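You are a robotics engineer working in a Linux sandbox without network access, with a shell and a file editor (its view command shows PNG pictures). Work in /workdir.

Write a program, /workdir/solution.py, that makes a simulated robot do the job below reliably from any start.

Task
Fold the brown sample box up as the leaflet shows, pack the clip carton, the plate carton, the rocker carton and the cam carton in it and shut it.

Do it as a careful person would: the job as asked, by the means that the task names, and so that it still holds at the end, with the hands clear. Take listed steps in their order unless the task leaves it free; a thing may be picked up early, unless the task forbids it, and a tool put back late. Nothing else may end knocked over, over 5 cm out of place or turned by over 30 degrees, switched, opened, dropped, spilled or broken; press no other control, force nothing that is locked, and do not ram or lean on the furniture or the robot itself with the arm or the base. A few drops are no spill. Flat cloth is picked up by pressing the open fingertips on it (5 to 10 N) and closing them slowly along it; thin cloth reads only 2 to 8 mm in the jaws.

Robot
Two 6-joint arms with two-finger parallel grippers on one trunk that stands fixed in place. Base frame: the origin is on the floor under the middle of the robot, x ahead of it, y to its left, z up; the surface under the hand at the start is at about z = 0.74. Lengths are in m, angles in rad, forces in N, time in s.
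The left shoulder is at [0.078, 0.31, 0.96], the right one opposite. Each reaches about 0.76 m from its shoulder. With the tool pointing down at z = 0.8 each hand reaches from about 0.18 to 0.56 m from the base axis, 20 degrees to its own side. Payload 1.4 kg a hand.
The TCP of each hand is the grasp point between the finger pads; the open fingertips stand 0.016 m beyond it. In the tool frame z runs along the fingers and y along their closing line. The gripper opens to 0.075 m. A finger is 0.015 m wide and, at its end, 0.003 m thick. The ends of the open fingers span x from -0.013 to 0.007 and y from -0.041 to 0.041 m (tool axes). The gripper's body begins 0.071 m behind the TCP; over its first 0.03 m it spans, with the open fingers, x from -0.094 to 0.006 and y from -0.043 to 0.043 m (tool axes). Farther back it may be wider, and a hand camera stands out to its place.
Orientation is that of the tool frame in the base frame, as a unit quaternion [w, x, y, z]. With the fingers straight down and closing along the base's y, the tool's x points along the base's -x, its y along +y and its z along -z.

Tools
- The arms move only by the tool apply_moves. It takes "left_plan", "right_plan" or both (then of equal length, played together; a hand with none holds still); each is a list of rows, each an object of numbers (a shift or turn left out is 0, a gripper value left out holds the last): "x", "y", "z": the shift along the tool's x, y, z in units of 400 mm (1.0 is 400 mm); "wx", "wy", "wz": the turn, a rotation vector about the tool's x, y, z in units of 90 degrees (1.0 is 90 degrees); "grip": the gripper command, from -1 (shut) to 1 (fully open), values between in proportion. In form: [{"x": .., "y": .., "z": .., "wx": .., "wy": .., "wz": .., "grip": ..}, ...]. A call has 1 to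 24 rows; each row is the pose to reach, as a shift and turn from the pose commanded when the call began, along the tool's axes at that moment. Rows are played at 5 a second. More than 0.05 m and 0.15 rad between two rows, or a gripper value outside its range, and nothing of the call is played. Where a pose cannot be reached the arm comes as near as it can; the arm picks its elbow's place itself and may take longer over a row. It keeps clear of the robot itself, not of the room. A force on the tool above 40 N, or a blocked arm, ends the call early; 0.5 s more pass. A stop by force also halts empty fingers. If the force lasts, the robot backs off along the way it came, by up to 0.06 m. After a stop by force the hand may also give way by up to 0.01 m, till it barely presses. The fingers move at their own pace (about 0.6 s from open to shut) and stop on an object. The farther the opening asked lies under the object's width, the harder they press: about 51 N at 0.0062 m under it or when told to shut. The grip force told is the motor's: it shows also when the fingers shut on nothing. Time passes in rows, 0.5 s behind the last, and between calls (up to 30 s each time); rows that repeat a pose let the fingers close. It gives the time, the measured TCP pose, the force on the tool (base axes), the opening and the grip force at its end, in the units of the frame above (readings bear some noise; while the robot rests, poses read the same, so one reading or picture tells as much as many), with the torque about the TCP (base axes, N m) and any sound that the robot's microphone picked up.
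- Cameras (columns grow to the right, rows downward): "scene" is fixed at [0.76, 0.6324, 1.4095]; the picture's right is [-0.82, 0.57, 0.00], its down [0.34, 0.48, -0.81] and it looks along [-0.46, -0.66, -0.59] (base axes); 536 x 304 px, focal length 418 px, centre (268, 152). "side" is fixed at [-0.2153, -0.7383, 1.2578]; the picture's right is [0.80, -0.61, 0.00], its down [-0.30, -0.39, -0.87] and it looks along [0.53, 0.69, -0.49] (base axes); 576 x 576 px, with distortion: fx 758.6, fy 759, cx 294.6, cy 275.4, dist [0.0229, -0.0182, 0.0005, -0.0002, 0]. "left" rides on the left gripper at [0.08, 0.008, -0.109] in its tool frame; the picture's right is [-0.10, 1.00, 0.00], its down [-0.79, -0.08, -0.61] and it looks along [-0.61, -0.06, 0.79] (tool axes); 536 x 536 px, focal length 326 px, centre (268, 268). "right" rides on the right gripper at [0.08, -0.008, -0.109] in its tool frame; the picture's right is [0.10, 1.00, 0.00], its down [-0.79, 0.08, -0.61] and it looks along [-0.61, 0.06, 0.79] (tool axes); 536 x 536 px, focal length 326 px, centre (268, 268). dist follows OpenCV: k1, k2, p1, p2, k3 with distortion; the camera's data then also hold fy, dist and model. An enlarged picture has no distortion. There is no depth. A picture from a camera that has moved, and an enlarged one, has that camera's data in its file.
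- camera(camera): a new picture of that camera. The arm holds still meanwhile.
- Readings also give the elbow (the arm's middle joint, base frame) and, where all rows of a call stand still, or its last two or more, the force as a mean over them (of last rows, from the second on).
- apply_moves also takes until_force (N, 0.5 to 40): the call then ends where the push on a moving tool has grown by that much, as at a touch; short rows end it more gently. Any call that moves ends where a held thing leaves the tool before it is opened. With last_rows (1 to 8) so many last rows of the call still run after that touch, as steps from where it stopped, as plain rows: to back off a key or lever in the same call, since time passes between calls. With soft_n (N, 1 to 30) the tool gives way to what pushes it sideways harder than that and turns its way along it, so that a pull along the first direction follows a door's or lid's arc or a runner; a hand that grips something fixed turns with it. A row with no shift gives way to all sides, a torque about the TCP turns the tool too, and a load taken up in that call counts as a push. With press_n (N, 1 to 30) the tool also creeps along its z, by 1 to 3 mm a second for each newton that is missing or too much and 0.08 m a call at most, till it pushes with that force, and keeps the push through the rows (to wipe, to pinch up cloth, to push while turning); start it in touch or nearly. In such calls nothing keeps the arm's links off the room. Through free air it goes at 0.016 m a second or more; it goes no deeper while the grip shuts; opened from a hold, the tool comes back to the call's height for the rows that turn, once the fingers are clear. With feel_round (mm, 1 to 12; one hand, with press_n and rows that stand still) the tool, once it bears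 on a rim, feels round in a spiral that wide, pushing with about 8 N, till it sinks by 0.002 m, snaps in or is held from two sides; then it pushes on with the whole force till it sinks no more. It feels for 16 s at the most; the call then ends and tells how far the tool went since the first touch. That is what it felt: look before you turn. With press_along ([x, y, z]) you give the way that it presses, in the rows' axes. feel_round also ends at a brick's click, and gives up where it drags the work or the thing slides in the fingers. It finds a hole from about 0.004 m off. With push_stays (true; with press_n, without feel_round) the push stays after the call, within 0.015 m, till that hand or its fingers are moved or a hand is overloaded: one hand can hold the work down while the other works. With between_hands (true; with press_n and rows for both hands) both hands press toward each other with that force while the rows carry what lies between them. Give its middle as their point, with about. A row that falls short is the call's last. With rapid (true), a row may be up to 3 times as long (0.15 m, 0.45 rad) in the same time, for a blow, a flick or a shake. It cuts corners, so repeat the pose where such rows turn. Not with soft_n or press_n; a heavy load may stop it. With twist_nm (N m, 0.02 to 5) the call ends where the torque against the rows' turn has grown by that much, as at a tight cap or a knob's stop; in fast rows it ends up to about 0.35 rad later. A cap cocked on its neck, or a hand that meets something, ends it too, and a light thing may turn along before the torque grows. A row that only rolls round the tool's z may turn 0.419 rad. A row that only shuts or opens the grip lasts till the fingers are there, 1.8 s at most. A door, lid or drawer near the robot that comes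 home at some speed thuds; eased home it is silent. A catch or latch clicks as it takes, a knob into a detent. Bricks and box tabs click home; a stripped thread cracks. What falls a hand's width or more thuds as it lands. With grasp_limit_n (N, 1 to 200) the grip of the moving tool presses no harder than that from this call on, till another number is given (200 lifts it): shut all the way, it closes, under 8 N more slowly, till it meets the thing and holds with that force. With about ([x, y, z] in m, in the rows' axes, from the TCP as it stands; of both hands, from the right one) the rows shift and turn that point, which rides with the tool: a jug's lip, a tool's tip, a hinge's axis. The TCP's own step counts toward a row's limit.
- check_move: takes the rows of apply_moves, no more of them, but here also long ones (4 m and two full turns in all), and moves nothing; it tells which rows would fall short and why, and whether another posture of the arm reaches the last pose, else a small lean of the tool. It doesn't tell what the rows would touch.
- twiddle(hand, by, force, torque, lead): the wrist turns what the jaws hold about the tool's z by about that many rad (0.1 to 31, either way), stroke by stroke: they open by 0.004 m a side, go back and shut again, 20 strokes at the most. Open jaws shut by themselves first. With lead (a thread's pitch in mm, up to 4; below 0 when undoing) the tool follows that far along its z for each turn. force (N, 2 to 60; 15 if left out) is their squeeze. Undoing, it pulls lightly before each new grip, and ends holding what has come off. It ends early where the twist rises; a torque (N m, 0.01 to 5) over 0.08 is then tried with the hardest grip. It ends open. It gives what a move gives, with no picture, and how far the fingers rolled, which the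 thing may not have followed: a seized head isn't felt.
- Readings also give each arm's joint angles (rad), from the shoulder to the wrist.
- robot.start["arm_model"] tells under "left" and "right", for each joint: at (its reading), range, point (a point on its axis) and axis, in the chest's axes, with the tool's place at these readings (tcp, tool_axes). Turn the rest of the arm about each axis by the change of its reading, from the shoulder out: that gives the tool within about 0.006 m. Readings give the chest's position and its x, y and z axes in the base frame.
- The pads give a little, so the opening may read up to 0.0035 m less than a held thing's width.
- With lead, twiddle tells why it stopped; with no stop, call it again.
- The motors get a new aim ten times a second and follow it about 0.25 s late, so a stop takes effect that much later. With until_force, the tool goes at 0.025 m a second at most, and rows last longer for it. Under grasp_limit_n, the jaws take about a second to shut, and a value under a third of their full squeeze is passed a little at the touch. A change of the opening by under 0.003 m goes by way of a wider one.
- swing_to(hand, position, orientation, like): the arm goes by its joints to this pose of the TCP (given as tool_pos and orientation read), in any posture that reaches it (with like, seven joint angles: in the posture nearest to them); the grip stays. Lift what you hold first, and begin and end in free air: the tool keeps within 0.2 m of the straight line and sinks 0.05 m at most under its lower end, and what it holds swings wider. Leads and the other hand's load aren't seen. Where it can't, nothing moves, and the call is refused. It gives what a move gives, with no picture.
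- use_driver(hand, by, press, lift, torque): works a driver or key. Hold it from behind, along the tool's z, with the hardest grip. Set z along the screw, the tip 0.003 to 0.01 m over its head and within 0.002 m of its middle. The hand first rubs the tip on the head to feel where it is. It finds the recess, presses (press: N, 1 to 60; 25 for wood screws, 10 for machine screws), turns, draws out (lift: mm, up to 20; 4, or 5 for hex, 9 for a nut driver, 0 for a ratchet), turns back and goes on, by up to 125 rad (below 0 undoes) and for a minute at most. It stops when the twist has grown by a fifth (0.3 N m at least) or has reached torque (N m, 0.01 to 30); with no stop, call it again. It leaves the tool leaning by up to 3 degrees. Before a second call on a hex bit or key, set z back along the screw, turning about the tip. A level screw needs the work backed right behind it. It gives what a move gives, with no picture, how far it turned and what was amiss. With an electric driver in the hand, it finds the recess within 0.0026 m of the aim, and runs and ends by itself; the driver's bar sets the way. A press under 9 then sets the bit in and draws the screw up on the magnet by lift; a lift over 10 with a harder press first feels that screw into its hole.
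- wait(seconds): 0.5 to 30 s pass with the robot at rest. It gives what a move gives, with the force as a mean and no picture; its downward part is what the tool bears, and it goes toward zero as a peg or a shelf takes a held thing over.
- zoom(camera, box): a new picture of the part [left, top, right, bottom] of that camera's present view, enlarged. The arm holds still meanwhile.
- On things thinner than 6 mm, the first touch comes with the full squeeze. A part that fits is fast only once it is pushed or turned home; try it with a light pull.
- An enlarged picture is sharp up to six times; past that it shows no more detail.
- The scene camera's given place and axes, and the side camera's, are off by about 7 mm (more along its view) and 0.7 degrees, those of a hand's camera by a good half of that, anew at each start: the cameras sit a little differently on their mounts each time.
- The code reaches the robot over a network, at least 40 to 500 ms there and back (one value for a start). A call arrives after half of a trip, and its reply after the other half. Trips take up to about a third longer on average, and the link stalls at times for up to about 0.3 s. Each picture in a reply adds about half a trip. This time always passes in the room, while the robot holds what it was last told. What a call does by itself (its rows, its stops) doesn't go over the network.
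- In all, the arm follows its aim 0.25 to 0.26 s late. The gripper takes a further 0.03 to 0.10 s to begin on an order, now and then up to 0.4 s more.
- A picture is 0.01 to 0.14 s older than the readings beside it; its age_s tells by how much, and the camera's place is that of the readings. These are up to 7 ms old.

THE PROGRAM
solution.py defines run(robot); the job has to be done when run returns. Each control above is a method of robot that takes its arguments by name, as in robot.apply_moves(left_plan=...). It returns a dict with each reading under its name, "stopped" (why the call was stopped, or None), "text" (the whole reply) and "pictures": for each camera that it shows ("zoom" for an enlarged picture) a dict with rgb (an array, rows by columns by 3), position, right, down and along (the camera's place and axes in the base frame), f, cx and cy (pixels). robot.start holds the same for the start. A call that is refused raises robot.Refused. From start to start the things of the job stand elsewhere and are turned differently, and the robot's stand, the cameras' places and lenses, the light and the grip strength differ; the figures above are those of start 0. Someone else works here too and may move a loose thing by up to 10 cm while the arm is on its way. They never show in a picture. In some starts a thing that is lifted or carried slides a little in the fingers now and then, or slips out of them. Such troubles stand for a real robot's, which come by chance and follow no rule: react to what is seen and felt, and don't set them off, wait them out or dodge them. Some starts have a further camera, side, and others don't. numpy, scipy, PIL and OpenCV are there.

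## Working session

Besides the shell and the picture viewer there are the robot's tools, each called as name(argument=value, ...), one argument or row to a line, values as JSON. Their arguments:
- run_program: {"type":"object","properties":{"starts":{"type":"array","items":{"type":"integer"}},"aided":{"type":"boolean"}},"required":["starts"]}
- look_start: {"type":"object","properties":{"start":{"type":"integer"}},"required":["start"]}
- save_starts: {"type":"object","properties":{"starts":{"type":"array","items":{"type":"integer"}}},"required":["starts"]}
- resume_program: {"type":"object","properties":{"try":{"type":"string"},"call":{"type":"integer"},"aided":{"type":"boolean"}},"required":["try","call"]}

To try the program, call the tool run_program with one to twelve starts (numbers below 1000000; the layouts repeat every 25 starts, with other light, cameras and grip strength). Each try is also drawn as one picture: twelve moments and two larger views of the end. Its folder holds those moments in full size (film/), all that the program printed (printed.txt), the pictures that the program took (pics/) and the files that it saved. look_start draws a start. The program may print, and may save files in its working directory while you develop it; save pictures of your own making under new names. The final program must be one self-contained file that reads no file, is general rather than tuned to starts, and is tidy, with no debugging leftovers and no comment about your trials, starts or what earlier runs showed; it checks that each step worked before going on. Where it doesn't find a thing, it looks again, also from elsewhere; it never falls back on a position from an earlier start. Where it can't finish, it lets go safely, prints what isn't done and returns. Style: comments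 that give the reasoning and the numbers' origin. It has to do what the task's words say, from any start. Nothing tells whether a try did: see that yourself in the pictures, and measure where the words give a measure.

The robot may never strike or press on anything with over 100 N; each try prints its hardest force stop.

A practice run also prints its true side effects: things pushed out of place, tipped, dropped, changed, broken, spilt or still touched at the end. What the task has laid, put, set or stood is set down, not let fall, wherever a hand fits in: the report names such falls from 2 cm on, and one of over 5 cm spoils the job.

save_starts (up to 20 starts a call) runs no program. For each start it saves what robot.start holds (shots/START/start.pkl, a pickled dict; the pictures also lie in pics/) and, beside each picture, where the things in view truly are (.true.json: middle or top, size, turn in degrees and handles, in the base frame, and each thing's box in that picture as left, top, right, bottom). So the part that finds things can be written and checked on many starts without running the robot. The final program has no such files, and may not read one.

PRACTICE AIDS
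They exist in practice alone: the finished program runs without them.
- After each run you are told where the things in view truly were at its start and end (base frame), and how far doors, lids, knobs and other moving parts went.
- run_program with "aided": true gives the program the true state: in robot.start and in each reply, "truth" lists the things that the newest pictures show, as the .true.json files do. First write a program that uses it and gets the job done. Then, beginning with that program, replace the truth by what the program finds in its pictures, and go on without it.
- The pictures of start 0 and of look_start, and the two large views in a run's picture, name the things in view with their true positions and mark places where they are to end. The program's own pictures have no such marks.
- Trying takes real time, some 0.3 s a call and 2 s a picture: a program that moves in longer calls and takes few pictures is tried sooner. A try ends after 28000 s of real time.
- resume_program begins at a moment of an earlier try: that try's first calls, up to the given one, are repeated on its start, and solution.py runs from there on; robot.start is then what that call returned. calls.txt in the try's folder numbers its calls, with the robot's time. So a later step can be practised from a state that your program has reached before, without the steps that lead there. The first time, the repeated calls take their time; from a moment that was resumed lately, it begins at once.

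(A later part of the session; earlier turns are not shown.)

```bash
cd /workdir && cat src/10_kin.py src/40_plan.py
```

```text
# ---------------------------------------------------------------- the arms' geometry

# Link sizes, worked out from robot.start["arm_model"]; both arms are built alike.
SHOULDER_OUT, UPPER_ARM, WRIST_LINK = 0.02, 0.264, 0.074
FOREARM, FOREARM_KINK = math.hypot(0.245, 0.06), math.atan2(0.06, 0.245)
WRIST_TO_TCP = np.array([0.044, 0.0, 0.1663])
ARM_BASE = {"left": np.array([0.06, 0.3, 0.96]), "right": np.array([0.06, -0.3, 0.96])}
JOINT_LOW = np.array([-2.583, -1.536, 0.035, -1.536, -1.536, -2.059])
JOINT_HIGH = np.array([2.583, 2.059, 3.054, 1.536, 1.536, 2.059])
STIFFNESS = np.array([80.0, 80.0, 80.0, 10.0, 10.0, 10.0])  # N m per rad that a joint is pushed off its aim
FULL_GAP, TIP = 75.0, 16.0  # mm: the widest opening, and the fingertips beyond the TCP

# The hand as balls, in mm of the tool frame. A finger is a triangular plate: its edge on the camera's
# side (+x) is straight, the other one slopes, and it thickens on the outside. Rows: x, z, radius.
FINGER_BALLS = np.array([(6, 14, 2), (-7, 14, 2), (5, 0, 3), (-19, 0, 3), (3, -15, 5), (-13, -16, 5), (-30, -17, 5),
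                         (0, -31, 8), (-21, -33, 8), (-43, -36, 8), (-4, -56, 15), (-30, -56, 15), (-56, -58, 14),
                         (-82, -66, 13)]) * MM
# Rows: x, y, z, radius. The rail plate, the motor with its plug, the knuckle, the camera and its stalk.
BODY_BALLS = np.array([(-14, 24, -80, 25), (-14, -24, -80, 25), (-74, 24, -80, 25), (-74, -24, -80, 25),
                       (-44, 0, -105, 34), (-44, 0, -138, 34), (-85, 0, -108, 18), (-44, 0, -170, 45),
                       (83, 0, -125, 25), (45, 0, -130, 15), (10, 0, -136, 15)]) * MM
# The wrist with its outstanding motor, the forearm, the elbow and the upper arm.
ARM_RADII = np.array([42, 42, 50, 42, 40, 42, 48, 55, 42, 42]) * MM
RADII = np.r_[FINGER_BALLS[:, 2], FINGER_BALLS[:, 2], BODY_BALLS[:, 3], ARM_RADII]
FINGERS, BEHIND_FINGERS, ALL_BALLS = slice(0, 2 * len(FINGER_BALLS)), slice(2 * len(FINGER_BALLS), None), slice(None)


def dot(a, b):
    return (a * b).sum(-1)


def chain(side, q):
    """Points on the six joints' axes, those axes, and the tool's pose, for any array of joint angles.

    The joints are counted the same way for both arms: yaw, shoulder, elbow, wrist pitch,
    wrist sideways (0 is straight) and roll.
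    """
    yaw, lift, bend, wrist_pitch, sideways, roll = np.moveaxis(q, -1, 0)[..., None]
    out, across = np.cos(yaw) * X + np.sin(yaw) * Y, np.cos(yaw) * Y - np.sin(yaw) * X

    def lean(angle):
        return np.sin(angle) * out + np.cos(angle) * Z

    shoulder = ARM_BASE[side] + SHOULDER_OUT * out
    elbow = shoulder + UPPER_ARM * lean(lift)
    wrist = elbow + FOREARM * lean(lift + bend - FOREARM_KINK)
    pitch = lift + bend + wrist_pitch
    link, x0 = lean(pitch), lean(pitch + math.pi / 2)
    knuckle = wrist + WRIST_LINK * link
    z = np.cos(sideways) * link - np.sin(sideways) * across
    y0 = np.cos(sideways) * across + np.sin(sideways) * link
    R = np.stack([np.cos(roll) * x0 + np.sin(roll) * y0, np.cos(roll) * y0 - np.sin(roll) * x0, z], -1)
    points = np.stack([shoulder - SHOULDER_OUT * out, shoulder, elbow, wrist, knuckle, knuckle], -2)
    axes = np.stack([Z + 0 * z, across, across, across, x0, z], -2)
    return points, axes, pose(R, knuckle + R @ WRIST_TO_TCP)


def joints_for(side, T):
    """Joint angles for tool poses (elbow up)."""
    R = T[..., :3, :3]
    knuckle = T[..., :3, 3] - R @ WRIST_TO_TCP - ARM_BASE[side]
    out = unit(knuckle * (1, 1, 0))
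    across, z = np.cross(Z, out), R[..., 2]
    sideways = np.arcsin(np.clip(-dot(z, across), -1, 1))
    pitch = np.arctan2(dot(z, out), z[..., 2]) % (2 * math.pi)
    x0 = np.cos(pitch)[..., None] * out - np.sin(pitch)[..., None] * Z
    roll = np.arctan2(-dot(R[..., 1], x0), dot(R[..., 0], x0))
    r = dot(knuckle, out) - SHOULDER_OUT - WRIST_LINK * np.sin(pitch)
    h = knuckle[..., 2] - WRIST_LINK * np.cos(pitch)
    bend = np.arccos(np.clip((r * r + h * h - UPPER_ARM ** 2 - FOREARM ** 2) / (2 * UPPER_ARM * FOREARM), -1, 1))
    lift = np.arctan2(r, h) - np.arctan2(FOREARM * np.sin(bend), UPPER_ARM + FOREARM * np.cos(bend))
    bend = bend + FOREARM_KINK
    return np.stack([np.arctan2(out[..., 1], out[..., 0]), lift, bend, pitch - lift - bend, sideways, roll], -1)


def joint_room(q):
    """The least room to a limit in rad. An elbow within 0.2 rad of straight counts as at its limit."""
    return np.minimum(np.minimum(q - JOINT_LOW, JOINT_HIGH - q).min(-1), (q[..., 2] - FOREARM_KINK - 0.2) / 2)


def wind_up(side, q, force, at):
    """How far the soft joints must be aimed past q for the hand to push with a force at a point."""
    points, axes, _ = chain(side, q)
    return dot(np.cross(axes, at[..., None, :] - points), force[..., None, :]) / STIFFNESS


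def weight_torques(side, q):
    """What the arm's own weight loads each joint with (link masses in kg, usual for arms of this size)."""
    points, axes, T = chain(side, q)
    middles = (points[..., 1:5, :] + points[..., 2:6, :]) / 2
    centres = [*np.moveaxis(middles, -2, 0), T[..., :3, :] @ (-0.035, 0, -0.095, 1)]
    return sum(-9.81 * mass * np.cross(axes, centre[..., None, :] - points)[..., 2] * (np.arange(6) < borne_by)
               for mass, centre, borne_by in zip((1.47, 0.98, 0.47, 0.4, 0.7), centres, range(2, 7)))


def balls(side, q, gap):
    """Centres of the balls (see RADII) that stand for an arm; gap is the jaws' opening in mm."""
    points, axes, T = chain(side, q)
    x, z, r = FINGER_BALLS.T
    local = np.vstack([np.c_[x, r, z], np.c_[x, -r, z], BODY_BALLS[:, :3]])
    slide = np.r_[np.ones(len(r)), -np.ones(len(r)), np.zeros(len(BODY_BALLS))][:, None] * Y
    local = local + np.asarray(gap)[..., None, None] * MM / 2 * slide
    hand = local @ np.swapaxes(T[..., :3, :3], -1, -2) + T[..., None, :3, 3]
    _, shoulder, elbow, wrist, knuckle, _ = np.moveaxis(points, -2, 0)
    straight = unit(elbow - wrist)
    forearm = math.cos(FOREARM_KINK) * straight + math.sin(FOREARM_KINK) * np.cross(axes[..., 1, :], straight)
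    links = [knuckle - 0.072 * axes[..., 4, :], (wrist + knuckle) / 2 - 0.01 * axes[..., 4, :]]
    links += [wrist + length * forearm for length in (0, 0.055, 0.11, 0.16, 0.21)]
    links += [elbow + t * (shoulder - elbow) for t in (0, 0.25, 0.5)]
    return np.concatenate([hand, np.stack(links, -2)], -2)


# ---------------------------------------------------------------- planning

BEAM = np.array([[-0.2, -0.45, 0.79], [0.16, 0.45, 0.865]])  # the crossbeam that the arms stand on
ROOM_NEEDED, ROOM_WANTED = 0.006, 0.03
ROOM_PER_RAD = 0.2  # to weigh a joint's room to its limit against a distance

BULK = np.r_[0, 9, 10, 14, 23, 24, FINGERS.stop:len(RADII) - 1]  # the balls that matter between the arms

# One way to do a step: its keys by phase, how much less it is liked (in m of room), and what it was made from.
Way = namedtuple("Way", "phases dislike style", defaults=[()])
# What the other hand does meanwhile: its choice of ways to press, during which phases, the box's shape then,
# and the balls that must not meet the box.
Help = namedtuple("Help", "choice phases folds keeps_off", defaults=[ALL_BALLS])
Plan = namedtuple("Plan", "cost room side way helps")
NO_PLAN = Plan(np.inf, -1.0, None, None, [])
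Rated = namedtuple("Rated", "ways cost room balls")


def outline_of(way):
    """A few keys that stand for the whole motion, each with the name of its phase."""
    return [(phase, keys[i]) for phase, keys in way.phases.items()
            for i in sorted({*range(0, len(keys), min(4, max(len(keys) // 2, 1))), len(keys) - 1})]


class Choice:
    """Ways to do the same thing, with the keys that outline them in one array."""

    def __init__(self, ways):
        self.ways, self.dislike = ways, np.array([way.dislike for way in ways])
        self.keys = stacked([stacked([k for _, k in outline_of(way)]) for way in ways])


def between(a, b):
    """The least distance between two arms, for each row of poses of the first against all poses of the second."""
    a, b, radii = a[..., BULK, :], b[..., BULK, :].reshape(-1, 3), RADII[BULK]
    d = (cdist(a.reshape(-1, 3), b) - np.tile(radii, len(b) // len(radii))).min(1)
    return (d.reshape(a.shape[:-1]) - radii).reshape(len(a), -1).min(1)


def tightness(room):
    return np.maximum(ROOM_WANTED - room, 0) ** 2 / ROOM_WANTED + (room < ROOM_NEEDED) * 0.2


def pressing(R, point, place, press, dislike, coming_from=None):
    """The way to press down with the fingertips. The jaws stay ajar, or they would count as gripping."""
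    down = key(R, point, place, 4, force=-press * Z)
    coming_from = Z / 2 - R[:, 2] if coming_from is None else coming_from
    above = down._replace(T=pose(p=coming_from * (65 - place[2] * 2 / 3) * MM) @ down.T, force=np.zeros(3))
    return Way({"above": [above], "down": [down]}, dislike)


@functools.lru_cache
def pins(spots, press=22, leans=(18, 32, 44)):
    """Ways to pin the blank at one of these spots, the first ones best. 22 N withstand 10 N sideways."""
    ways = []
    for camera_side in range(0, 360, 45):
        for lean, toward in [(0, 0), *itertools.product(leans, range(0, 360, 30))]:
            R = facing(camera_side, lean, toward)
            ways += [pressing(R, lowest_corner(R, 4), spot, press, lean * 1e-4 + i * 0.003) for i, spot in enumerate(spots)]
    return Choice(ways)


class Planner:
    """Chooses among ways by the room that they leave to the joints' limits and to all that is in the way."""

    def __init__(self, arms, scene):
        self.arms, self.scene = arms, scene

    def static_room(self, side, centres):
        hand, r = centres[..., :-5, :], RADII[:-5]
        own = np.linalg.norm(hand[..., None, :] - centres[..., None, -2:, :], axis=-1).min(-1) - RADII[-1]
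        stand = block_distance(hand, ARM_BASE[side] - 0.1 * Z, ARM_BASE[side] + 0.02 * Z) - 0.065
        room = np.minimum.reduce([own, stand, block_distance(hand, *BEAM), self.scene.ground.distance(hand)]) - r
        return np.minimum(room.min(-1), (hand[..., 2] - r - TABLE - 0.01)[..., BEHIND_FINGERS].min(-1))

    def rate(self, choice, side, step, box, folds, part):
        """Those ways that one hand can take. Only this part of its balls has to keep off the box."""
        arm, frames = self.arms[side], box @ step.moves
        T = frames[:, None] @ choice.keys.T[:, None]  # by way, frame and key
        q = joints_for(side, T)
        limits = joint_room(q - arm.errors[0])
        fit = np.flatnonzero(limits.min((1, 2)) > 0)
        if not len(fit):
            return Rated([], [], [], [])
        T, keys = T[fit], Key(*(field[fit] for field in choice.keys))
        aims, gaps = np.stack([arm.aim(frame, keys) for frame in frames], 1), keys.gap[:, None]
        centres = balls(side, q[fit], gaps)
        boxes = frames if step.name == "box" else [box] * len(frames)
        local = np.stack([apply(inv(B), centres[:, i, :, part]) for i, B in enumerate(boxes)], 1)
        tips = centres[..., (0, len(FINGER_BALLS)), :]
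        rooms = [ROOM_PER_RAD * np.minimum(limits[fit], joint_room(aims)),
                 self.static_room(side, centres),
                 # The robot holds back from itself by the commanded pose, so that one needs room too.
                 block_distance(balls(side, aims, gaps), *BEAM) - RADII - 0.005,
                 # An arm that is aimed too far from where it stands counts as blocked.
                 0.05 + 0.004 * np.linalg.norm(keys.force, axis=-1).max(1)[:, None, None]
                 - np.linalg.norm((chain(side, aims)[2] - T)[..., :3, 3], axis=-1),
                 3 * (box_distance(local, folds) - RADII[part]),  # the box's place is known best
                 np.where(tips[..., 2] < TABLE + 0.012, self.scene.ground.on_table(tips) - 0.005, 1)]
        rooms = np.array([room.reshape(len(fit), -1).min(1) for room in rooms])
        cost = tightness(rooms).sum(0) + choice.dislike[fit]
        for name, carton in self.scene.cartons.items():
            if name != step.name:
                cost += np.clip(0.006 - carton_distance(centres, RADII, carton).min((1, 2, 3)), 0, 0.015)
        order = [i for i in np.argsort(cost) if rooms[:, i].min() > 0]
        return Rated([choice.ways[i] for i in fit[order]], cost[order], rooms.min(0)[order], centres[order])

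    def plan(self, step, box):
        """The best way to do a step if the box lies so, with the other hand's part in it."""
        best = NO_PLAN
        for side in SIDES:
            own = self.rate(step.choice, side, step, box, step.folds, step.keeps_off)
            helpers = [self.rate(h.choice, OTHER[side], step, box, h.folds, h.keeps_off) for h in step.helps if own.ways]
            if not all(rated.ways for rated in helpers):
                continue
            for way, cost, room, centres in zip(*own):
                if cost + sum(rated.cost[0] for rated in helpers) > best.cost - 0.001:
                    break
                chosen = []
                for h, rated in zip(step.helps, helpers):
                    meanwhile = [h.phases is None or phase in h.phases for phase, _ in outline_of(way)]
                    helper = rated.balls if h.phases else rated.balls[:, :, -1:]  # it may come or go in the middle of the step
                    gaps = np.min([between(helper[:, i], c[meanwhile]) for i, c in enumerate(centres)], 0) - 0.005
                    i = np.argmin(rated.cost + tightness(gaps))
                    cost, room = cost + rated.cost[i] + tightness(gaps[i]), min(room, rated.room[i], gaps[i])
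                    chosen.append(rated.ways[i])
                if room > 0 and cost < best.cost:
                    best = Plan(cost, room, side, way, chosen)
        return best

    def free_room(self, side, q, gap, alone=False):
        """The room of an arm that is to touch nothing; alone, if the other arm will make way."""
        centres = balls(side, q, gap)
        box = box_distance(apply(inv(self.scene.box), centres), self.scene.folds) - RADII
        above = (centres[..., 2] - RADII).min(-1) - TABLE - 0.03
        room = np.minimum.reduce([self.static_room(side, centres), box.min(-1), above])
        return room if alone else np.minimum(room, between(centres, self.arms[OTHER[side]].balls))

    def rests(self, side):
        """Postures high above the table, from the middle to the arm's own side."""
        s = 1 if side == "left" else -1
        poses = [pose(facing(180 + s * turn, lean), ARM_BASE[side] + reach * heading(s * turn) + height * Z)
                 for turn in (-35, -10, 15, 38, 60) for reach, height, lean in ((0.27, 0.0, 8), (0.36, 0.08, 25))]
        return joints_for(side, np.array(poses))

    def route(self, side, goal):
        """Postures to swing through to a goal: straight if that is clear, else by way of higher ones."""
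        arm = self.arms[side]
        start = arm.q

        def shifted(q, shift):
            return joints_for(side, pose(p=shift) @ chain(side, q)[2])

        def room(*stops):
            if any(joint_room(q) < 0.02 for q in stops[1:-1]):
                return -1.0
            legs = [np.linspace(a, b, 3 + int(np.abs(b - a).max() / 0.15)) for a, b in zip(stops, stops[1:])]
            return self.free_room(side, np.vstack([stops[0]] + legs), arm.gap).min()

        def way_out(q):
            """Short straight moves from a tight place toward more room."""
            stops = [q]
            while len(stops) < 4 and room(stops[-1]) < 0.03:
                tries = [shifted(stops[-1], 0.04 * unit(v)) for v in itertools.product((-1, 0, 1), (-1, 0, 1), (0.3, 1.5))]
                tries = [q for q in tries if joint_room(q) > 0.02 and room(stops[-1], q) > room(stops[-1]) - 0.001]
                if not tries:
                    break
                stops.append(max(tries, key=room))
            return stops

        enough = min(0.015, room(start) - 0.003, room(goal) - 0.003)
        for ends in (lambda q: [q], way_out):
            out, back = ends(start), ends(goal)[::-1]
            a, b = out[-1], back[0]
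            middles = [[]]
            for height in (0.05, 0.1, 0.16):
                middles += [[shifted((a + b) / 2, height * Z)], [shifted(a, height * Z), shifted(b, height * Z)]]
            for rest in sorted(self.rests(side), key=lambda q: abs(2 * q[0] - a[0] - b[0])):
                middles += [[rest], [np.r_[rest[:5], a[5]], np.r_[rest[:5], b[5]]]]
            for middle in middles:
                if room(a, *middle, b) >= max(enough, min(0.015, room(a) - 0.003, room(b) - 0.003)):
                    return out[1:] + middle + back
        return None
```

```bash
cd /workdir && cat src/50_steps.py
```

```text
# ---------------------------------------------------------------- the folding steps

def stays(bent):
    """Where a crease comes to rest after it was bent so far: it gives back 24 degrees and a good quarter of the rest."""
    return max(0.0, 0.73 * (bent - 24))


def jaw_axes(out, sense, tilt, lean):
    """Tool axes for jaws that close across a crease. out leads from the inner finger to the outer one; tilt
    raises the outer finger; lean turns the hand about the closing line, toward its camera."""
    y, z = sense * (out * cos(tilt) + Z * sin(tilt)), out * sin(tilt) - Z * cos(tilt)
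    return np.array([np.cross(y, z), y, z]).T @ rot(-Y * lean * DEG)


class Step:
    """A piece of work on the box: its folds before, those that change, the ways to do it and the help it needs."""

    moves = np.eye(4)[None]  # where the step takes its keys along to, in the box frame
    keeps_off = BEHIND_FINGERS  # the balls that must not meet the box
    final = True  # whether it is to take its panel all the way
    sprung = {}  # where the card springs back to if it doesn't catch

    def __init__(self, name, folds, result, choice, helps=()):
        self.name, self.folds, self.result, self.choice, self.helps = name, dict(folds), result, choice, helps

    def ways(self, *styles):
        return Choice([self.way(*style)._replace(style=style) for style in itertools.product(*styles)])


class Pinch(Step):
    """Bend a panel at the blank's rim with one hand.

    The inner fingertip pins the blank behind the crease while the outer one presses on the panel's edge.
    Tilting the hand about the inner tip then lifts the edge by friction. From a panel that already stands
    high enough, shutting the jaws goes on to fold it over. A flat panel takes three pinches.
    """

    PRESS = 22  # N; with less the inner tip slides

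    def __init__(self, folds, name):
        panel, angle, crease = PANELS[name], max(0, folds[name]), PANELS[name].crease
        if name == "inner wall":
            angle, crease = angle + folds["wall top"], PANELS["wall top"].crease
        self.out, self.length, self.angle = panel.out, panel.edge - crease, angle
        self.middle = panel.out * crease + (-205 * Y if "wing" in name else 0)
        self.rise = self.length * sin(angle)
        self.inset = min(31 if angle < 10 else 52, FULL_GAP - 5 - self.length * cos(angle))
        self.tilt = 30 if angle > 10 or self.length > 40 else 27
        # From a lower start the edge meets the rubber pad too squarely to slide along it.
        self.folding = angle > 29 and name != "inner wall"
        self.bent = self.tilt + self.span(self.tilt)[0]
        self.final = name == "inner wall" or self.folding and (self.inset >= 42 or "flap" in name)
        if self.folding:
            # A short inset leaves the fingertip no lever. At 135 degrees a side's ears run into the blank.
            # The flap has to stay springy, since only its push on the inner wall keeps the lid shut.
            self.bent = 108 if "flap" in name else 125 if self.inset < 42 else 152 if "side" in name else 178
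        ways = self.ways((1, -1), (0, 8, 16))
        result = {name: min(stays(135) if "side" in name else 90, stays(self.bent))}
        super().__init__(name, folds, {"wall top": 16} if name == "inner wall" else result, ways)

    def span(self, tilt):
        """The angle between panel and closing line, and the opening, while the edge sticks to the finger."""
        steep = math.asin(min(0.9, (self.rise + self.inset * sin(tilt)) / self.length)) / DEG
        steep = max(steep, self.angle)
        return steep, self.length * cos(steep) + self.inset * cos(tilt)

    def way(self, sense, lean):
        def at(tilt, gap, press=0, grip=None, pull=0, share=0, height=CARD):
            tip = np.array([7 if lean else 0, -sense * gap / 2, TIP])
            return key(jaw_axes(self.out, sense, tilt, lean), tip, self.middle - self.inset * self.out + height * Z,
                       gap, grip, -press * Z - pull * self.out, tip + share * sense * gap * Y)

        # At a flat panel the outer tip goes down onto the table, a card's thickness lower, and bears some of the press.
        low, share = (-2.3, 0.12) if self.angle < 10 else (0, 0)
        first, last = self.span(0)[1], self.span(self.tilt)[1]
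        phases = {
            "above": [at(low, FULL_GAP, height=70)],
            "near": [at(low, FULL_GAP, height=max(15, self.rise + 10))],
            "press": [at(low, FULL_GAP), at(low, FULL_GAP, 6, share=share), at(low, FULL_GAP, self.PRESS, share=share)],
            "grip": [at(low, gap, self.PRESS, share=share) for gap in np.arange(70, first, -5)]
            + [at(low, first, self.PRESS, first - 10, 3, share)] * 3,
            "lift": [at(tilt, self.span(tilt)[1], self.PRESS, self.span(tilt)[1] - 20, 5 - 5 * tilt / self.tilt)
                     for tilt in np.linspace(low + 5, self.tilt, 6)],
        }
        if self.folding:
            # Once the panel lies flat on the outer finger, that finger's tip goes round the crease with it.
            def beyond(angle, pull):
                radius = self.inset * sin(self.tilt)
                ahead, up = self.inset + radius * cos(angle), radius * sin(angle)
                gap = math.hypot(ahead, up)
                return at(math.atan2(up, ahead) / DEG, gap, self.PRESS, gap - 2, pull, -0.3 * cos(angle))

            shutting = np.linspace(last - 15, self.inset * cos(self.tilt), 4)
            fold = [at(self.tilt, gap, self.PRESS, gap - 3, 5) for gap in shutting]
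            fold += [beyond(angle, 6 * sin(angle)) for angle in np.linspace(90 + self.tilt, self.bent, 5)]
            phases["fold"] = fold + fold[-1:] * 7 + [at(self.tilt, gap, self.PRESS) for gap in (last - 10, last, last + 5)]
        phases["open"] = [at(self.tilt, FULL_GAP, self.PRESS / 2)]
        phases["leave"] = [at(self.tilt, FULL_GAP, height=15), at(10, FULL_GAP, height=75)]
        return Way(phases, lean * 4e-4)

    def run(self, hands):
        hands.go("near")
        hands.go("press", 5)
        # A flat edge needs a hard squeeze to stick to the finger; later on that would only shift the blank.
        hands.go("grip", 40, grasp_limit_n=18 if self.angle < 10 else 9)
        hands.go("lift", 40)
        if self.folding:
            hands.go("fold", 40, grasp_limit_n=20)
        hands.go("open", 6)
        hands.go("leave")


@functools.lru_cache
def holds(ear):
    """Ways to grip an ear's side at its other end and to press it on the table."""
    away, across, ways = -PANELS[ear].out, PANELS[PANELS[ear].parent].out, []
    for sense, lean in itertools.product((1, -1), (-15, 0, 15, 28, 40)):
        R = rot(np.cross(Z, across) * Ear.SIDE_LEAN * DEG) @ facing(bearing(sense * away), lean, bearing(away))
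        fingers = (finger_points(R, 3, 22) - (0, 0, TIP)) @ R.T
        place = (64 - (fingers @ away).max()) * away + (HALF_BASE + 2.5) * across + 25 * Z
        wide, shut = (key(R, (0, 0, TIP), place, *jaws) for jaws in ((40,), (3, 0, -8 * Z)))
        ways.append(Way({"above": [raised(wide, 60)], "down": [shut]}, abs(lean) * 1e-4))
    return Choice(ways)


class Ear(Step):
    """Sweep an ear round with the shut fingers. The other hand holds the side, which is limp and would only tip."""

    SIDE_LEAN = 6  # degrees outward, which keeps the ear's lower edge off the blank
    HEIGHT = 18  # of the fingertips

    def __init__(self, folds, name):
        panel = PANELS[name]
        self.along, self.across = panel.out, PANELS[panel.parent].out
        self.corner = (HALF_BASE + 3) * self.across + panel.crease * self.along
        self.radius, self.first = panel.edge - panel.crease - 18, min(folds[name], 80) - 22
        # A back ear has to rest quite square, or the back wall jams under it; for that it is laid flat on its side.
        # A front ear that rests beyond square would be in the inner wall's way.
        self.last = 172 if "back" in name else 150
        ways = self.ways(range(0, 360, 45), [(0, 0), *itertools.product((20, 35), range(0, 360, 45))])
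        result = {name: 92 if "back" in name else 85, panel.parent: folds[panel.parent]}
        super().__init__(name, folds, result, ways, [Help(holds(name), None, folds, BEHIND_FINGERS)])

    def ray(self, angle):
        return self.along * cos(angle) - self.across * sin(angle)

    def way(self, camera_side, leaning):
        R = facing(camera_side, *leaning)
        tip, points = lowest_corner(R, 4), finger_points(R, 4, WALL + 3 - self.HEIGHT)

        def at(angle, push=0):
            ahead = self.ray(angle + 90)
            touch = foremost(points, ahead @ R)
            place = self.corner + self.radius * self.ray(angle) - CARD / 2 * ahead + (self.HEIGHT + (touch - tip) @ R[2]) * Z
            return key(R, touch, place, 4, force=push * ahead)

        sweep = [at(angle, 1.5) for angle in np.linspace(self.first + 22, self.last, 11)]
        # Fingers that pass close to the ear's crease catch on the side's end.
        clear = min(np.hypot(*(apply(k.T, points * MM) / MM - self.corner).T[:2]).min() for k in sweep[2:8])
        return Way({
            "above": [raised(at(self.first), 60)],
            "down": [at(self.first)],
            "sweep": sweep + [at(self.last, 2.5)] * 4,
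            "leave": [at(140), at(115), raised(at(100), 60)],
        }, leaning[0] * 2e-4 + abs(heading(camera_side) @ self.across) * 0.003 + max(0, 22 - clear) * 1e-3)

    def run(self, hands):
        hands.go("down", 15)
        hands.go("sweep", 6)
        hands.go("leave", 15)


class Roll(Step):
    """Raise the front wall, roll the inner wall over the ears and press it home, while the other hand pins the base.

    The shut fingers get under the inner wall's lifted edge and take it up. Then the jaws open, the
    inner tip pushing the inner wall down while the outer one backs the front wall, and shut on both.
    """

    REACH = 36  # mm from the inner wall's crease to the fingertip; with less, the wall top would bend instead
    sprung = {"front wall": 50, "wall top": 38, "inner wall": 68}

    def __init__(self, folds):
        self.wall, self.bent = folds["front wall"], folds["wall top"] + folds["inner wall"]
        ways = self.ways((1, -1), (5, 15, 28), (-35, -25), (48, 20, -35))
        result = {name: 90 for name in PANELS if "front" in name or "side" in name or name in self.sprung}
        # The fingertips' long side lies across the wall's top, so that they can't miss it.
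        styles = itertools.product((-130, -110, -90, -70, -50, 50, 70, 90, 110, 130), range(-45, 46, 15), (-62, 62))
        seats = [pressing(facing(camera_side, lean, 0), (0, 0, TIP), (x, HALF_BASE - 2, WALL + 4), 8, abs(lean) * 2e-4)
                 for camera_side, lean, x in styles]
        helps = [Help(pins(((0, -30, CARD), (0, -15, CARD))), None, folds), Help(Choice(seats), ["held"], FLAT)]
        super().__init__("front wall", folds, result, ways, helps)

    def way(self, sense, lean, under, aside):
        def at(ahead, height, tilt, gap=3, force=(0, 0), grip=None):
            return key(jaw_axes(Y, sense, tilt, lean), (7, -sense * gap / 2, TIP), (-sense * aside, HALF_BASE + ahead, height),
                       gap, grip, (0, *force))

        def beneath(wall, bent, reach):
            """Where the fingertip is when its back bears the inner wall; wall and wall top measure 52 mm."""
            ahead, height, _ = 52 * heading(wall) + reach * heading(wall + bent) + 3 * heading(wall + bent - 90)
            return ahead, max(height + CARD / 2, 4)

        def rising(wall, bent, reach, gap, push=2.5):
            """The inner wall gives by 18 degrees under the push; the fingertip trails, so it aims well inside the edge."""
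            ahead, height = beneath(wall, max(bent, self.bent + min(18, wall - self.wall)), reach)
            return at(ahead, height, under, gap, push * unit((-height, ahead)))

        def rolled(angle, press, short=0):
            """The inner tip on the inner wall, which points so far below the level; the outer tip stays put."""
            ahead, height = -4 - self.REACH * cos(angle) - 4 * sin(angle), 54 - (self.REACH + 4) * sin(angle)
            gap = math.hypot(2 - ahead, height - 20)
            return at(ahead, height, math.atan2(20 - height, max(2 - ahead, 25)) / DEG, gap, (1.5 * cos(angle), -press), gap - short)

        if self.wall < 30:
            start = beneath(self.wall - 12, self.bent, 32)
            down = at(max(beneath(self.wall, self.bent, WALL)[0] + 14, start[0]), start[1], under)
            # The jaws open wide early, so that the outer tip comes at the front wall from outside and not from above.
            raising = [at(*start, under)] + [rising(wall, 0, np.interp(wall, (30, 82), (24, 28)), np.interp(wall, (25, 65), (3, FULL_GAP)))
                                             for wall in np.linspace(self.wall, 82, 10)]
            over = [rising(87, 58, 30, FULL_GAP, 3), rising(87, 76, 33, 62, 3)]
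        else:
            # After a roll that did not lock, the inner wall is too limp to lift by; the outer tip stands the wall up.
            down, raising = at(-20, 64, -35, FULL_GAP), [at(-45, 70, -35, FULL_GAP, (-2.5, 0)), at(-59, 77, -35, FULL_GAP, (-5, 0))]
            over = [at(-42, 70, -40, 57, (-5, 0))]
        return Way({
            "above": [raised(down, 65)],
            "down": [down],
            "raise": raising,
            "over": over + [at(-34, 58, under, 50, (0, -4))],
            # A front wall that is pushed past square turns the ears under the inner wall, so the push leans outward.
            "tuck": [at(-38, 42, -30, 50, (1.2, -5))] * 2,
            "close": [rolled(30, 6), rolled(40, 7)],
            "push": [rolled(50, 8, 3), rolled(60, 8, 4), rolled(60, 8, 4)],
            "shut": [rolled(75, 8, 6), rolled(90, 8, 10), rolled(90, 8, 12), rolled(90, 8, 12)],
            "held": [at(-8.5, 22, 3, 10, (0, -4), 0)] * 2,
            "open": [at(-40, 22, 0, FULL_GAP)],
            "leave": [at(-40, 50, 0, FULL_GAP), at(-20, 100, 0, FULL_GAP)],
        }, abs(lean - 15) * 2e-4 + (under + 35) * 3e-4)

    def run(self, hands):
        hands.go("down")
        hands.go("raise", 10)
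        hands.go("over", 8)
        hands.expect_at("over", 16)
        hands.go("tuck", 5)
        hands.go("close", 4, grasp_limit_n=10)
        for _ in range(3):
            hands.go("push", 4, grasp_limit_n=25)
            hands.go("shut", 4, grasp_limit_n=200)
            if hands.miss("shut")[2] < 12:
                break
        hands.expect_gap(6)
        hands.go("held", 4, grasp_limit_n=25)
        # The tabs drop into their slots under a push from above, but only while the jaws squeeze lightly.
        for press in (14, 22, 30):
            if not hands.clicked:
                hands.press(1)
            for squeeze in (9, 5, 16, 7):
                if not hands.clicked:
                    hands.go("held", 4, grasp_limit_n=squeeze)
                    hands.bear_down(press)
        hands.dismiss("open", "leave")
        hands.go("open", 6)
        hands.go("leave")


def lid_point(back, lid, along, inward=0.0):
    """Where a point lies (y, z in mm) that is so far along the lid from its crease and so far off its inner face."""
    total = back + lid
    return np.array([-HALF_BASE - WALL * cos(back) - along * cos(total) + inward * sin(total),
                     CARD / 2 + WALL * sin(back) + along * sin(total) + inward * cos(total)])


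class LiftLid(Step):
    """Lift the lid by a wing, held so lightly that it swivels between the pads, so that it stays off the table."""

    UP = 68

    def __init__(self, folds):
        self.back = folds["back wall"]
        ways = self.ways((1, -1), (90, -90), (18, 30))
        helps = [Help(pins(((-30, 15, CARD), (30, 15, CARD))), None, {**folds, "back wall": self.UP + 5})]
        super().__init__("back wall", folds, {"back wall": 20}, ways, helps)

    def way(self, wing, camera_side, lean):
        def at(angle, gap, pull=0):
            R = facing(camera_side, lean * angle / self.UP, 90)
            return key(R, (0, 0, 8), (wing * 72.3, *lid_point(angle, 0, 95, 22)), gap, gap if gap > 3 else 0,
                       pull * (Z * cos(angle) + Y * sin(angle)))

        return Way({
            "above": [raised(at(self.back, 45), 60)],
            "down": [at(self.back, 45)],
            "grip": [at(self.back, 3)] * 3,
            "lift": [at(angle, 3, 2) for angle in np.linspace(self.back + 5, self.UP, 9)] + [at(self.UP, 3, 2)] * 10,
            "lower": [at(angle, 3) for angle in np.linspace(self.UP - 8, 25, 4)],
            "open": [at(25, 45)],
            "leave": [raised(at(25, 45), 55)],
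        }, lean * 2e-4)

    def run(self, hands):
        hands.go("down")
        hands.go("grip", 6, grasp_limit_n=10)
        hands.go("lift")
        hands.go("lower")
        hands.go("open", 10)
        hands.go("leave")


class Shut(Step):
    """Stand the back wall up and lay the lid over, its wings inside the sides and its flap inside the inner wall.

    The flap stands out too far to go in by itself. So while the rear fingertip takes the lid down,
    the front one curls the flap under until its edge is behind the inner wall.
    """

    sprung = {"back wall": 52, "lid": 54, "lid flap": 45}

    def __init__(self, folds):
        self.back, self.lid, self.flap = folds["back wall"], folds["lid"], folds["lid flap"]
        self.along = 112  # mm from the lid's crease to the rear fingertip
        # The light box would slide and tip, so the other hand holds it down by a side's top edge until the wings are in.
        # The fingertips' long side lies across that edge, so that they can't miss it.
        styles = itertools.product((-25, 0, 25), (0, 180), (25, 35, 45, 55), (-HALF_BASE, HALF_BASE), (35, 50))
        rim = [pressing(facing(turn + flip, lean, turn + 90), lowest_corner(facing(flip, lean, 90), 4), (x, y, WALL + 1.5), 13, y * 1e-4)
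               for turn, flip, lean, x, y in styles]
        pin = Help(Choice(rim), ("above", "down", "raise", "over", "wings"), {**folds, "back wall": 90, "lid": 54}, BEHIND_FINGERS)
        ways = self.ways((1, -1), (5, 20), (-35, 0, 35), (-40, -20))
        super().__init__("lid", folds, {"lid": 90, "back wall": 90, "lid flap": 85}, ways, [pin])

    def way(self, sense, lean, x, under):
        def cage(back, lid, push, depth=25, off=2, gap=60):
            """The lid's end with its flap loosely between the jaws, its edge on the rear finger's pad."""
            total = back + lid
            R = jaw_axes(-Y, sense, np.clip(total - 105, under, 0), lean)
            return key(R, (0, sense * (gap / 2 - off), TIP - depth), (x, *lid_point(back, lid, LID)), gap,
                       force=push * (Y * sin(total) + Z * cos(total)))

        def on_top(lid, press, gap, tilt=0, pull=0, along=self.along):
            """The rear fingertip on the lid."""
            return key(jaw_axes(-Y, sense, tilt, lean), (7, sense * gap / 2, TIP), (x, *lid_point(90, lid, along, -2)),
                       gap, force=-press * Z - pull * Y)

        def roof(lid, flap, reach=30, press=1.5):
            """The front fingertip on the flap, too."""
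            ahead, inward = LID - self.along + reach * cos(flap) + 2 * sin(flap), 2 + reach * sin(flap) - 2 * cos(flap)
            return on_top(lid, press, math.hypot(ahead, inward), math.atan2(inward, ahead) / DEG + lid - 90, 1.2)

        return Way({
            "above": [raised(cage(self.back, self.lid, 0, -45, 15, FULL_GAP), 25)],
            "down": [cage(self.back, self.lid, 0, depth, 15, FULL_GAP) for depth in (-25, 25)],
            "raise": [cage(angle, self.lid, 1.3) for angle in np.linspace(self.back, 90, 9)],
            "over": [cage(90, 10, 1.8), cage(90, 18, 1.8, gap=66), on_top(24, 1, FULL_GAP, pull=-1.8, along=114)],
            # The wings only get past the back ears while the back wall is pushed quite upright.
            "wings": [on_top(lid, 2.4 * sin(lid), FULL_GAP, pull=-0.8 - 1.4 * cos(lid), along=109) for lid in (30, 38, 46, 54)],
            "lower": [on_top(62, 2, FULL_GAP)],
            # The front tip works its way up the flap, which draws the lid against the rear tip so that that one can't slip.
            "curl": [roof(62, flap, reach) for flap, reach in np.linspace((self.flap - 8, 35), (108, 26), 8)] + [roof(62, 108, 26)] * 2,
            "tuck": [roof(lid, 108, reach) for lid, reach in np.linspace((66, 25), (78, 22), 4)] + [roof(79, 108, 21, 2.5)] * 2,
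            "enter": [roof(81, 104, 18, 2.5), on_top(82, 2.5, 44, 10), on_top(83, 2.5, 48, -15)],
            "home": [on_top(90, 6, 48, -15)] * 5,
            "hover": [on_top(90, 0, 48, -15), on_top(80, 0, FULL_GAP, -15)] + [on_top(66, 0, FULL_GAP, -10)] * 10,
            "leave": [raised(on_top(90, 0, FULL_GAP, along=along), height) for along, height in ((80, 90), (30, 160))],
        }, lean * 2e-4 + abs(x) * 1e-4 + (under + 40) * 3e-4)

    def run(self, hands):
        hands.expect_at("down", 12, helping=True)
        for phase in ("down", "raise", "over"):
            hands.go(phase, 15)
        hands.go("wings", 6, grasp_limit_n=15)
        hands.expect_at("wings", 14)
        self.along = 109 + hands.miss("wings") @ (0, sin(54), cos(54))
        hands.plan = hands.plan._replace(way=self.way(*hands.plan.way.style))
        hands.dismiss("lower", "curl", "tuck", "home", "leave")
        for phase in ("lower", "curl", "tuck", "enter", "home", "hover"):
            hands.go(phase, 6)
        hands.go("leave")


# ---------------------------------------------------------------- moving things

class Carry(Step):
    """Take a carton from one pose to another, both in the box frame."""

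    def __init__(self, folds, name, source, target):
        self.source, self.target = source, target
        super().__init__(name, folds, {}, self.ways((0, 90, 180, 270), (0, 180), (-15, 0, 15, 30, 45)))

    def way(self, turn, flip, lean):
        width = CARTON[0 if turn % 180 else 1]

        def at(carton, yaw, gap, grip=None, press=0):
            return key(carton[:3, :3] @ facing(yaw, lean), (0, 0, TIP - 6), carton[:3, 3] / MM + 11 * Z, gap, grip, -press * Z)

        take, put = at(self.source, turn, width, 0), at(self.target, turn + flip, width, 0)
        wide, loose = at(self.source, turn, width + 20), at(self.target, turn + flip, width + 7)
        return Way({
            "above": [raised(wide, 70)],
            "down": [wide],
            "grip": [take] * 3,
            "lift": [raised(take, 75)],
            "over": [raised(put, 75)],
            "lower": [raised(put, 8), at(self.target, turn + flip, width, 0, 2)],
            "open": [loose],
            "leave": [raised(loose, 70)],
        }, abs(lean) * 2e-4 + (0.015 if turn % 180 else 0))

    def run(self, hands):
        hands.go("down", 15)
        hands.expect_at("down", 11)
        hands.go("grip", 6, grasp_limit_n=25)
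        hands.go("lift", 15)
        hands.expect_gap(CARTON[1] - 5)
        try:
            hands.swing("over")
            hands.expect_gap(CARTON[1] - 5)
            if self.target[2, 3] > CARD / 2 * MM:
                hands.eyes.confirm(hands.side, "box")
            hands.go("lower", 8)
            hands.expect_at("lower", 12)
        except Setback:
            if hands.rig.arms[hands.side].gap > 15:
                hands.go("over", 15)
                hands.swing("lift")
                hands.go("grip", 8)
            raise
        hands.go("open")
        hands.go("leave", 15)


class Drag(Step):
    """Draw a carton that is too far off to be gripped over the table, with the hand stretched out on its side."""

    keeps_off = ALL_BALLS

    def __init__(self, folds, name, source, target, box):
        self.source, self.target, self.box = source, target, box
        self.moves = np.array([np.eye(4), target @ inv(source)])
        super().__init__(name, folds, {}, self.ways(SIDES, (-12, 0, 12), (-105, -85, -65, 65, 85, 105), (35, 48, 55, 60, 64)))

    def way(self, side, aside, camera_side, lean):
        home = bearing(apply(inv(self.box), ARM_BASE[side]) - self.source[:3, 3])
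        R = facing(home + aside + camera_side, lean, home + aside)
        # Pressed much farther ahead of its middle, the carton would tip up.
        return pressing(R, lowest_corner(R, 4), self.source[:3, 3] / MM + CARTON[2] * Z + 5 * heading(home), 4, lean * 1e-4, Z)

    def run(self, hands):
        hands.drag()


class Slide(Step):
    """Slide the blank over the table under a fingertip of each hand: the pads grip card twice as well as the table does."""

    keeps_off = ALL_BALLS

    def __init__(self, folds, move):
        self.moves = np.array([np.eye(4), move])
        # The arms trail by some millimetres, so only fingertips that are far apart can turn the blank.
        front, rear = ((145, 100), (-150, -95, -215, -40)) if folds["front wall"] + folds["wall top"] < 8 else ((20, -25), (-150, -215))
        front, rear = (pins(tuple((0, y, CARD) for y in ys), 9) for ys in (front, rear))
        super().__init__("box", folds, {}, front, [Help(rear, None, folds)])

    def run(self, hands):
        hands.drag()


class Shift(Step):
    """Slide the box over the table, held by a side that stands. A squeeze on the front wall would lift its tabs out."""

    STANDING = 58

    def __init__(self, folds, move):
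        self.moves, self.folds = np.array([np.eye(4), move]), folds
        sides = [name for name in ("left side", "right side") if folds[name] > self.STANDING]
        super().__init__("box", folds, {}, self.ways(sides, (-25, 0, 25), (1, -1), (0, 15, 30)))

    def way(self, side, along, sense, lean):
        out, angle = PANELS[side].out, self.folds[side]
        place = (HALF_BASE + 25 * cos(angle)) * out + along * Y + (CARD / 2 + 25 * sin(angle)) * Z
        wide, shut = (key(jaw_axes(out, sense, angle - 90, lean), (0, 0, TIP), place, *gap) for gap in ((32,), (3, 0)))
        return Way({"above": [raised(wide, 60)], "down": [wide], "grip": [shut] * 3, "leave": [wide] * 3 + [raised(wide, 60)]},
                   lean * 2e-4)

    def run(self, hands):
        hands.go("down", 15)
        hands.go("grip", 6, grasp_limit_n=25)
        hands.take_along({hands.side: hands.plan.way.phases["grip"][0]})
        hands.go("leave", 10)


def next_fold(folds, slack):
    """The leaflet's next step for a box that is folded so far; None once it is shut.

    slack tells for each panel how many degrees it may stay short, since it has not got further in earlier tries.
    """
    def short(wanted):
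        return next((name for name, angle in wanted.items() if folds[name] < angle - slack[name]), None)

    if folds["back wall"] < 12:
        if max(folds[name] for name in PANELS if "ear" in name) < 25 and (name := short({"right side": 77, "left side": 77})):
            return Pinch(folds, name)
        if name := short({"left back ear": 85, "right back ear": 85}):
            return Ear(folds, name)
    if folds["front wall"] < 15:
        if name := short({"left front ear": 74, "right front ear": 74}):
            return Ear(folds, name)
        if folds["front wall"] + folds["wall top"] + folds["inner wall"] < 15 - slack["inner wall"] / 1.5:
            return Pinch(folds, "inner wall")
    if not is_locked(folds):
        return Roll(folds)
    if folds["back wall"] < 12:
        name = short({"right lid wing": 83, "left lid wing": 83, "lid flap": 48})
        return Pinch(folds, name) if name else LiftLid(folds)
    return None if is_shut(folds) else Shut(folds)


def agenda(folds, slack):
    """All the steps that are left, if each goes as planned."""
    step = next_fold(folds, slack)
    return [step] + agenda({**folds, **step.result}, slack) if step else []
```

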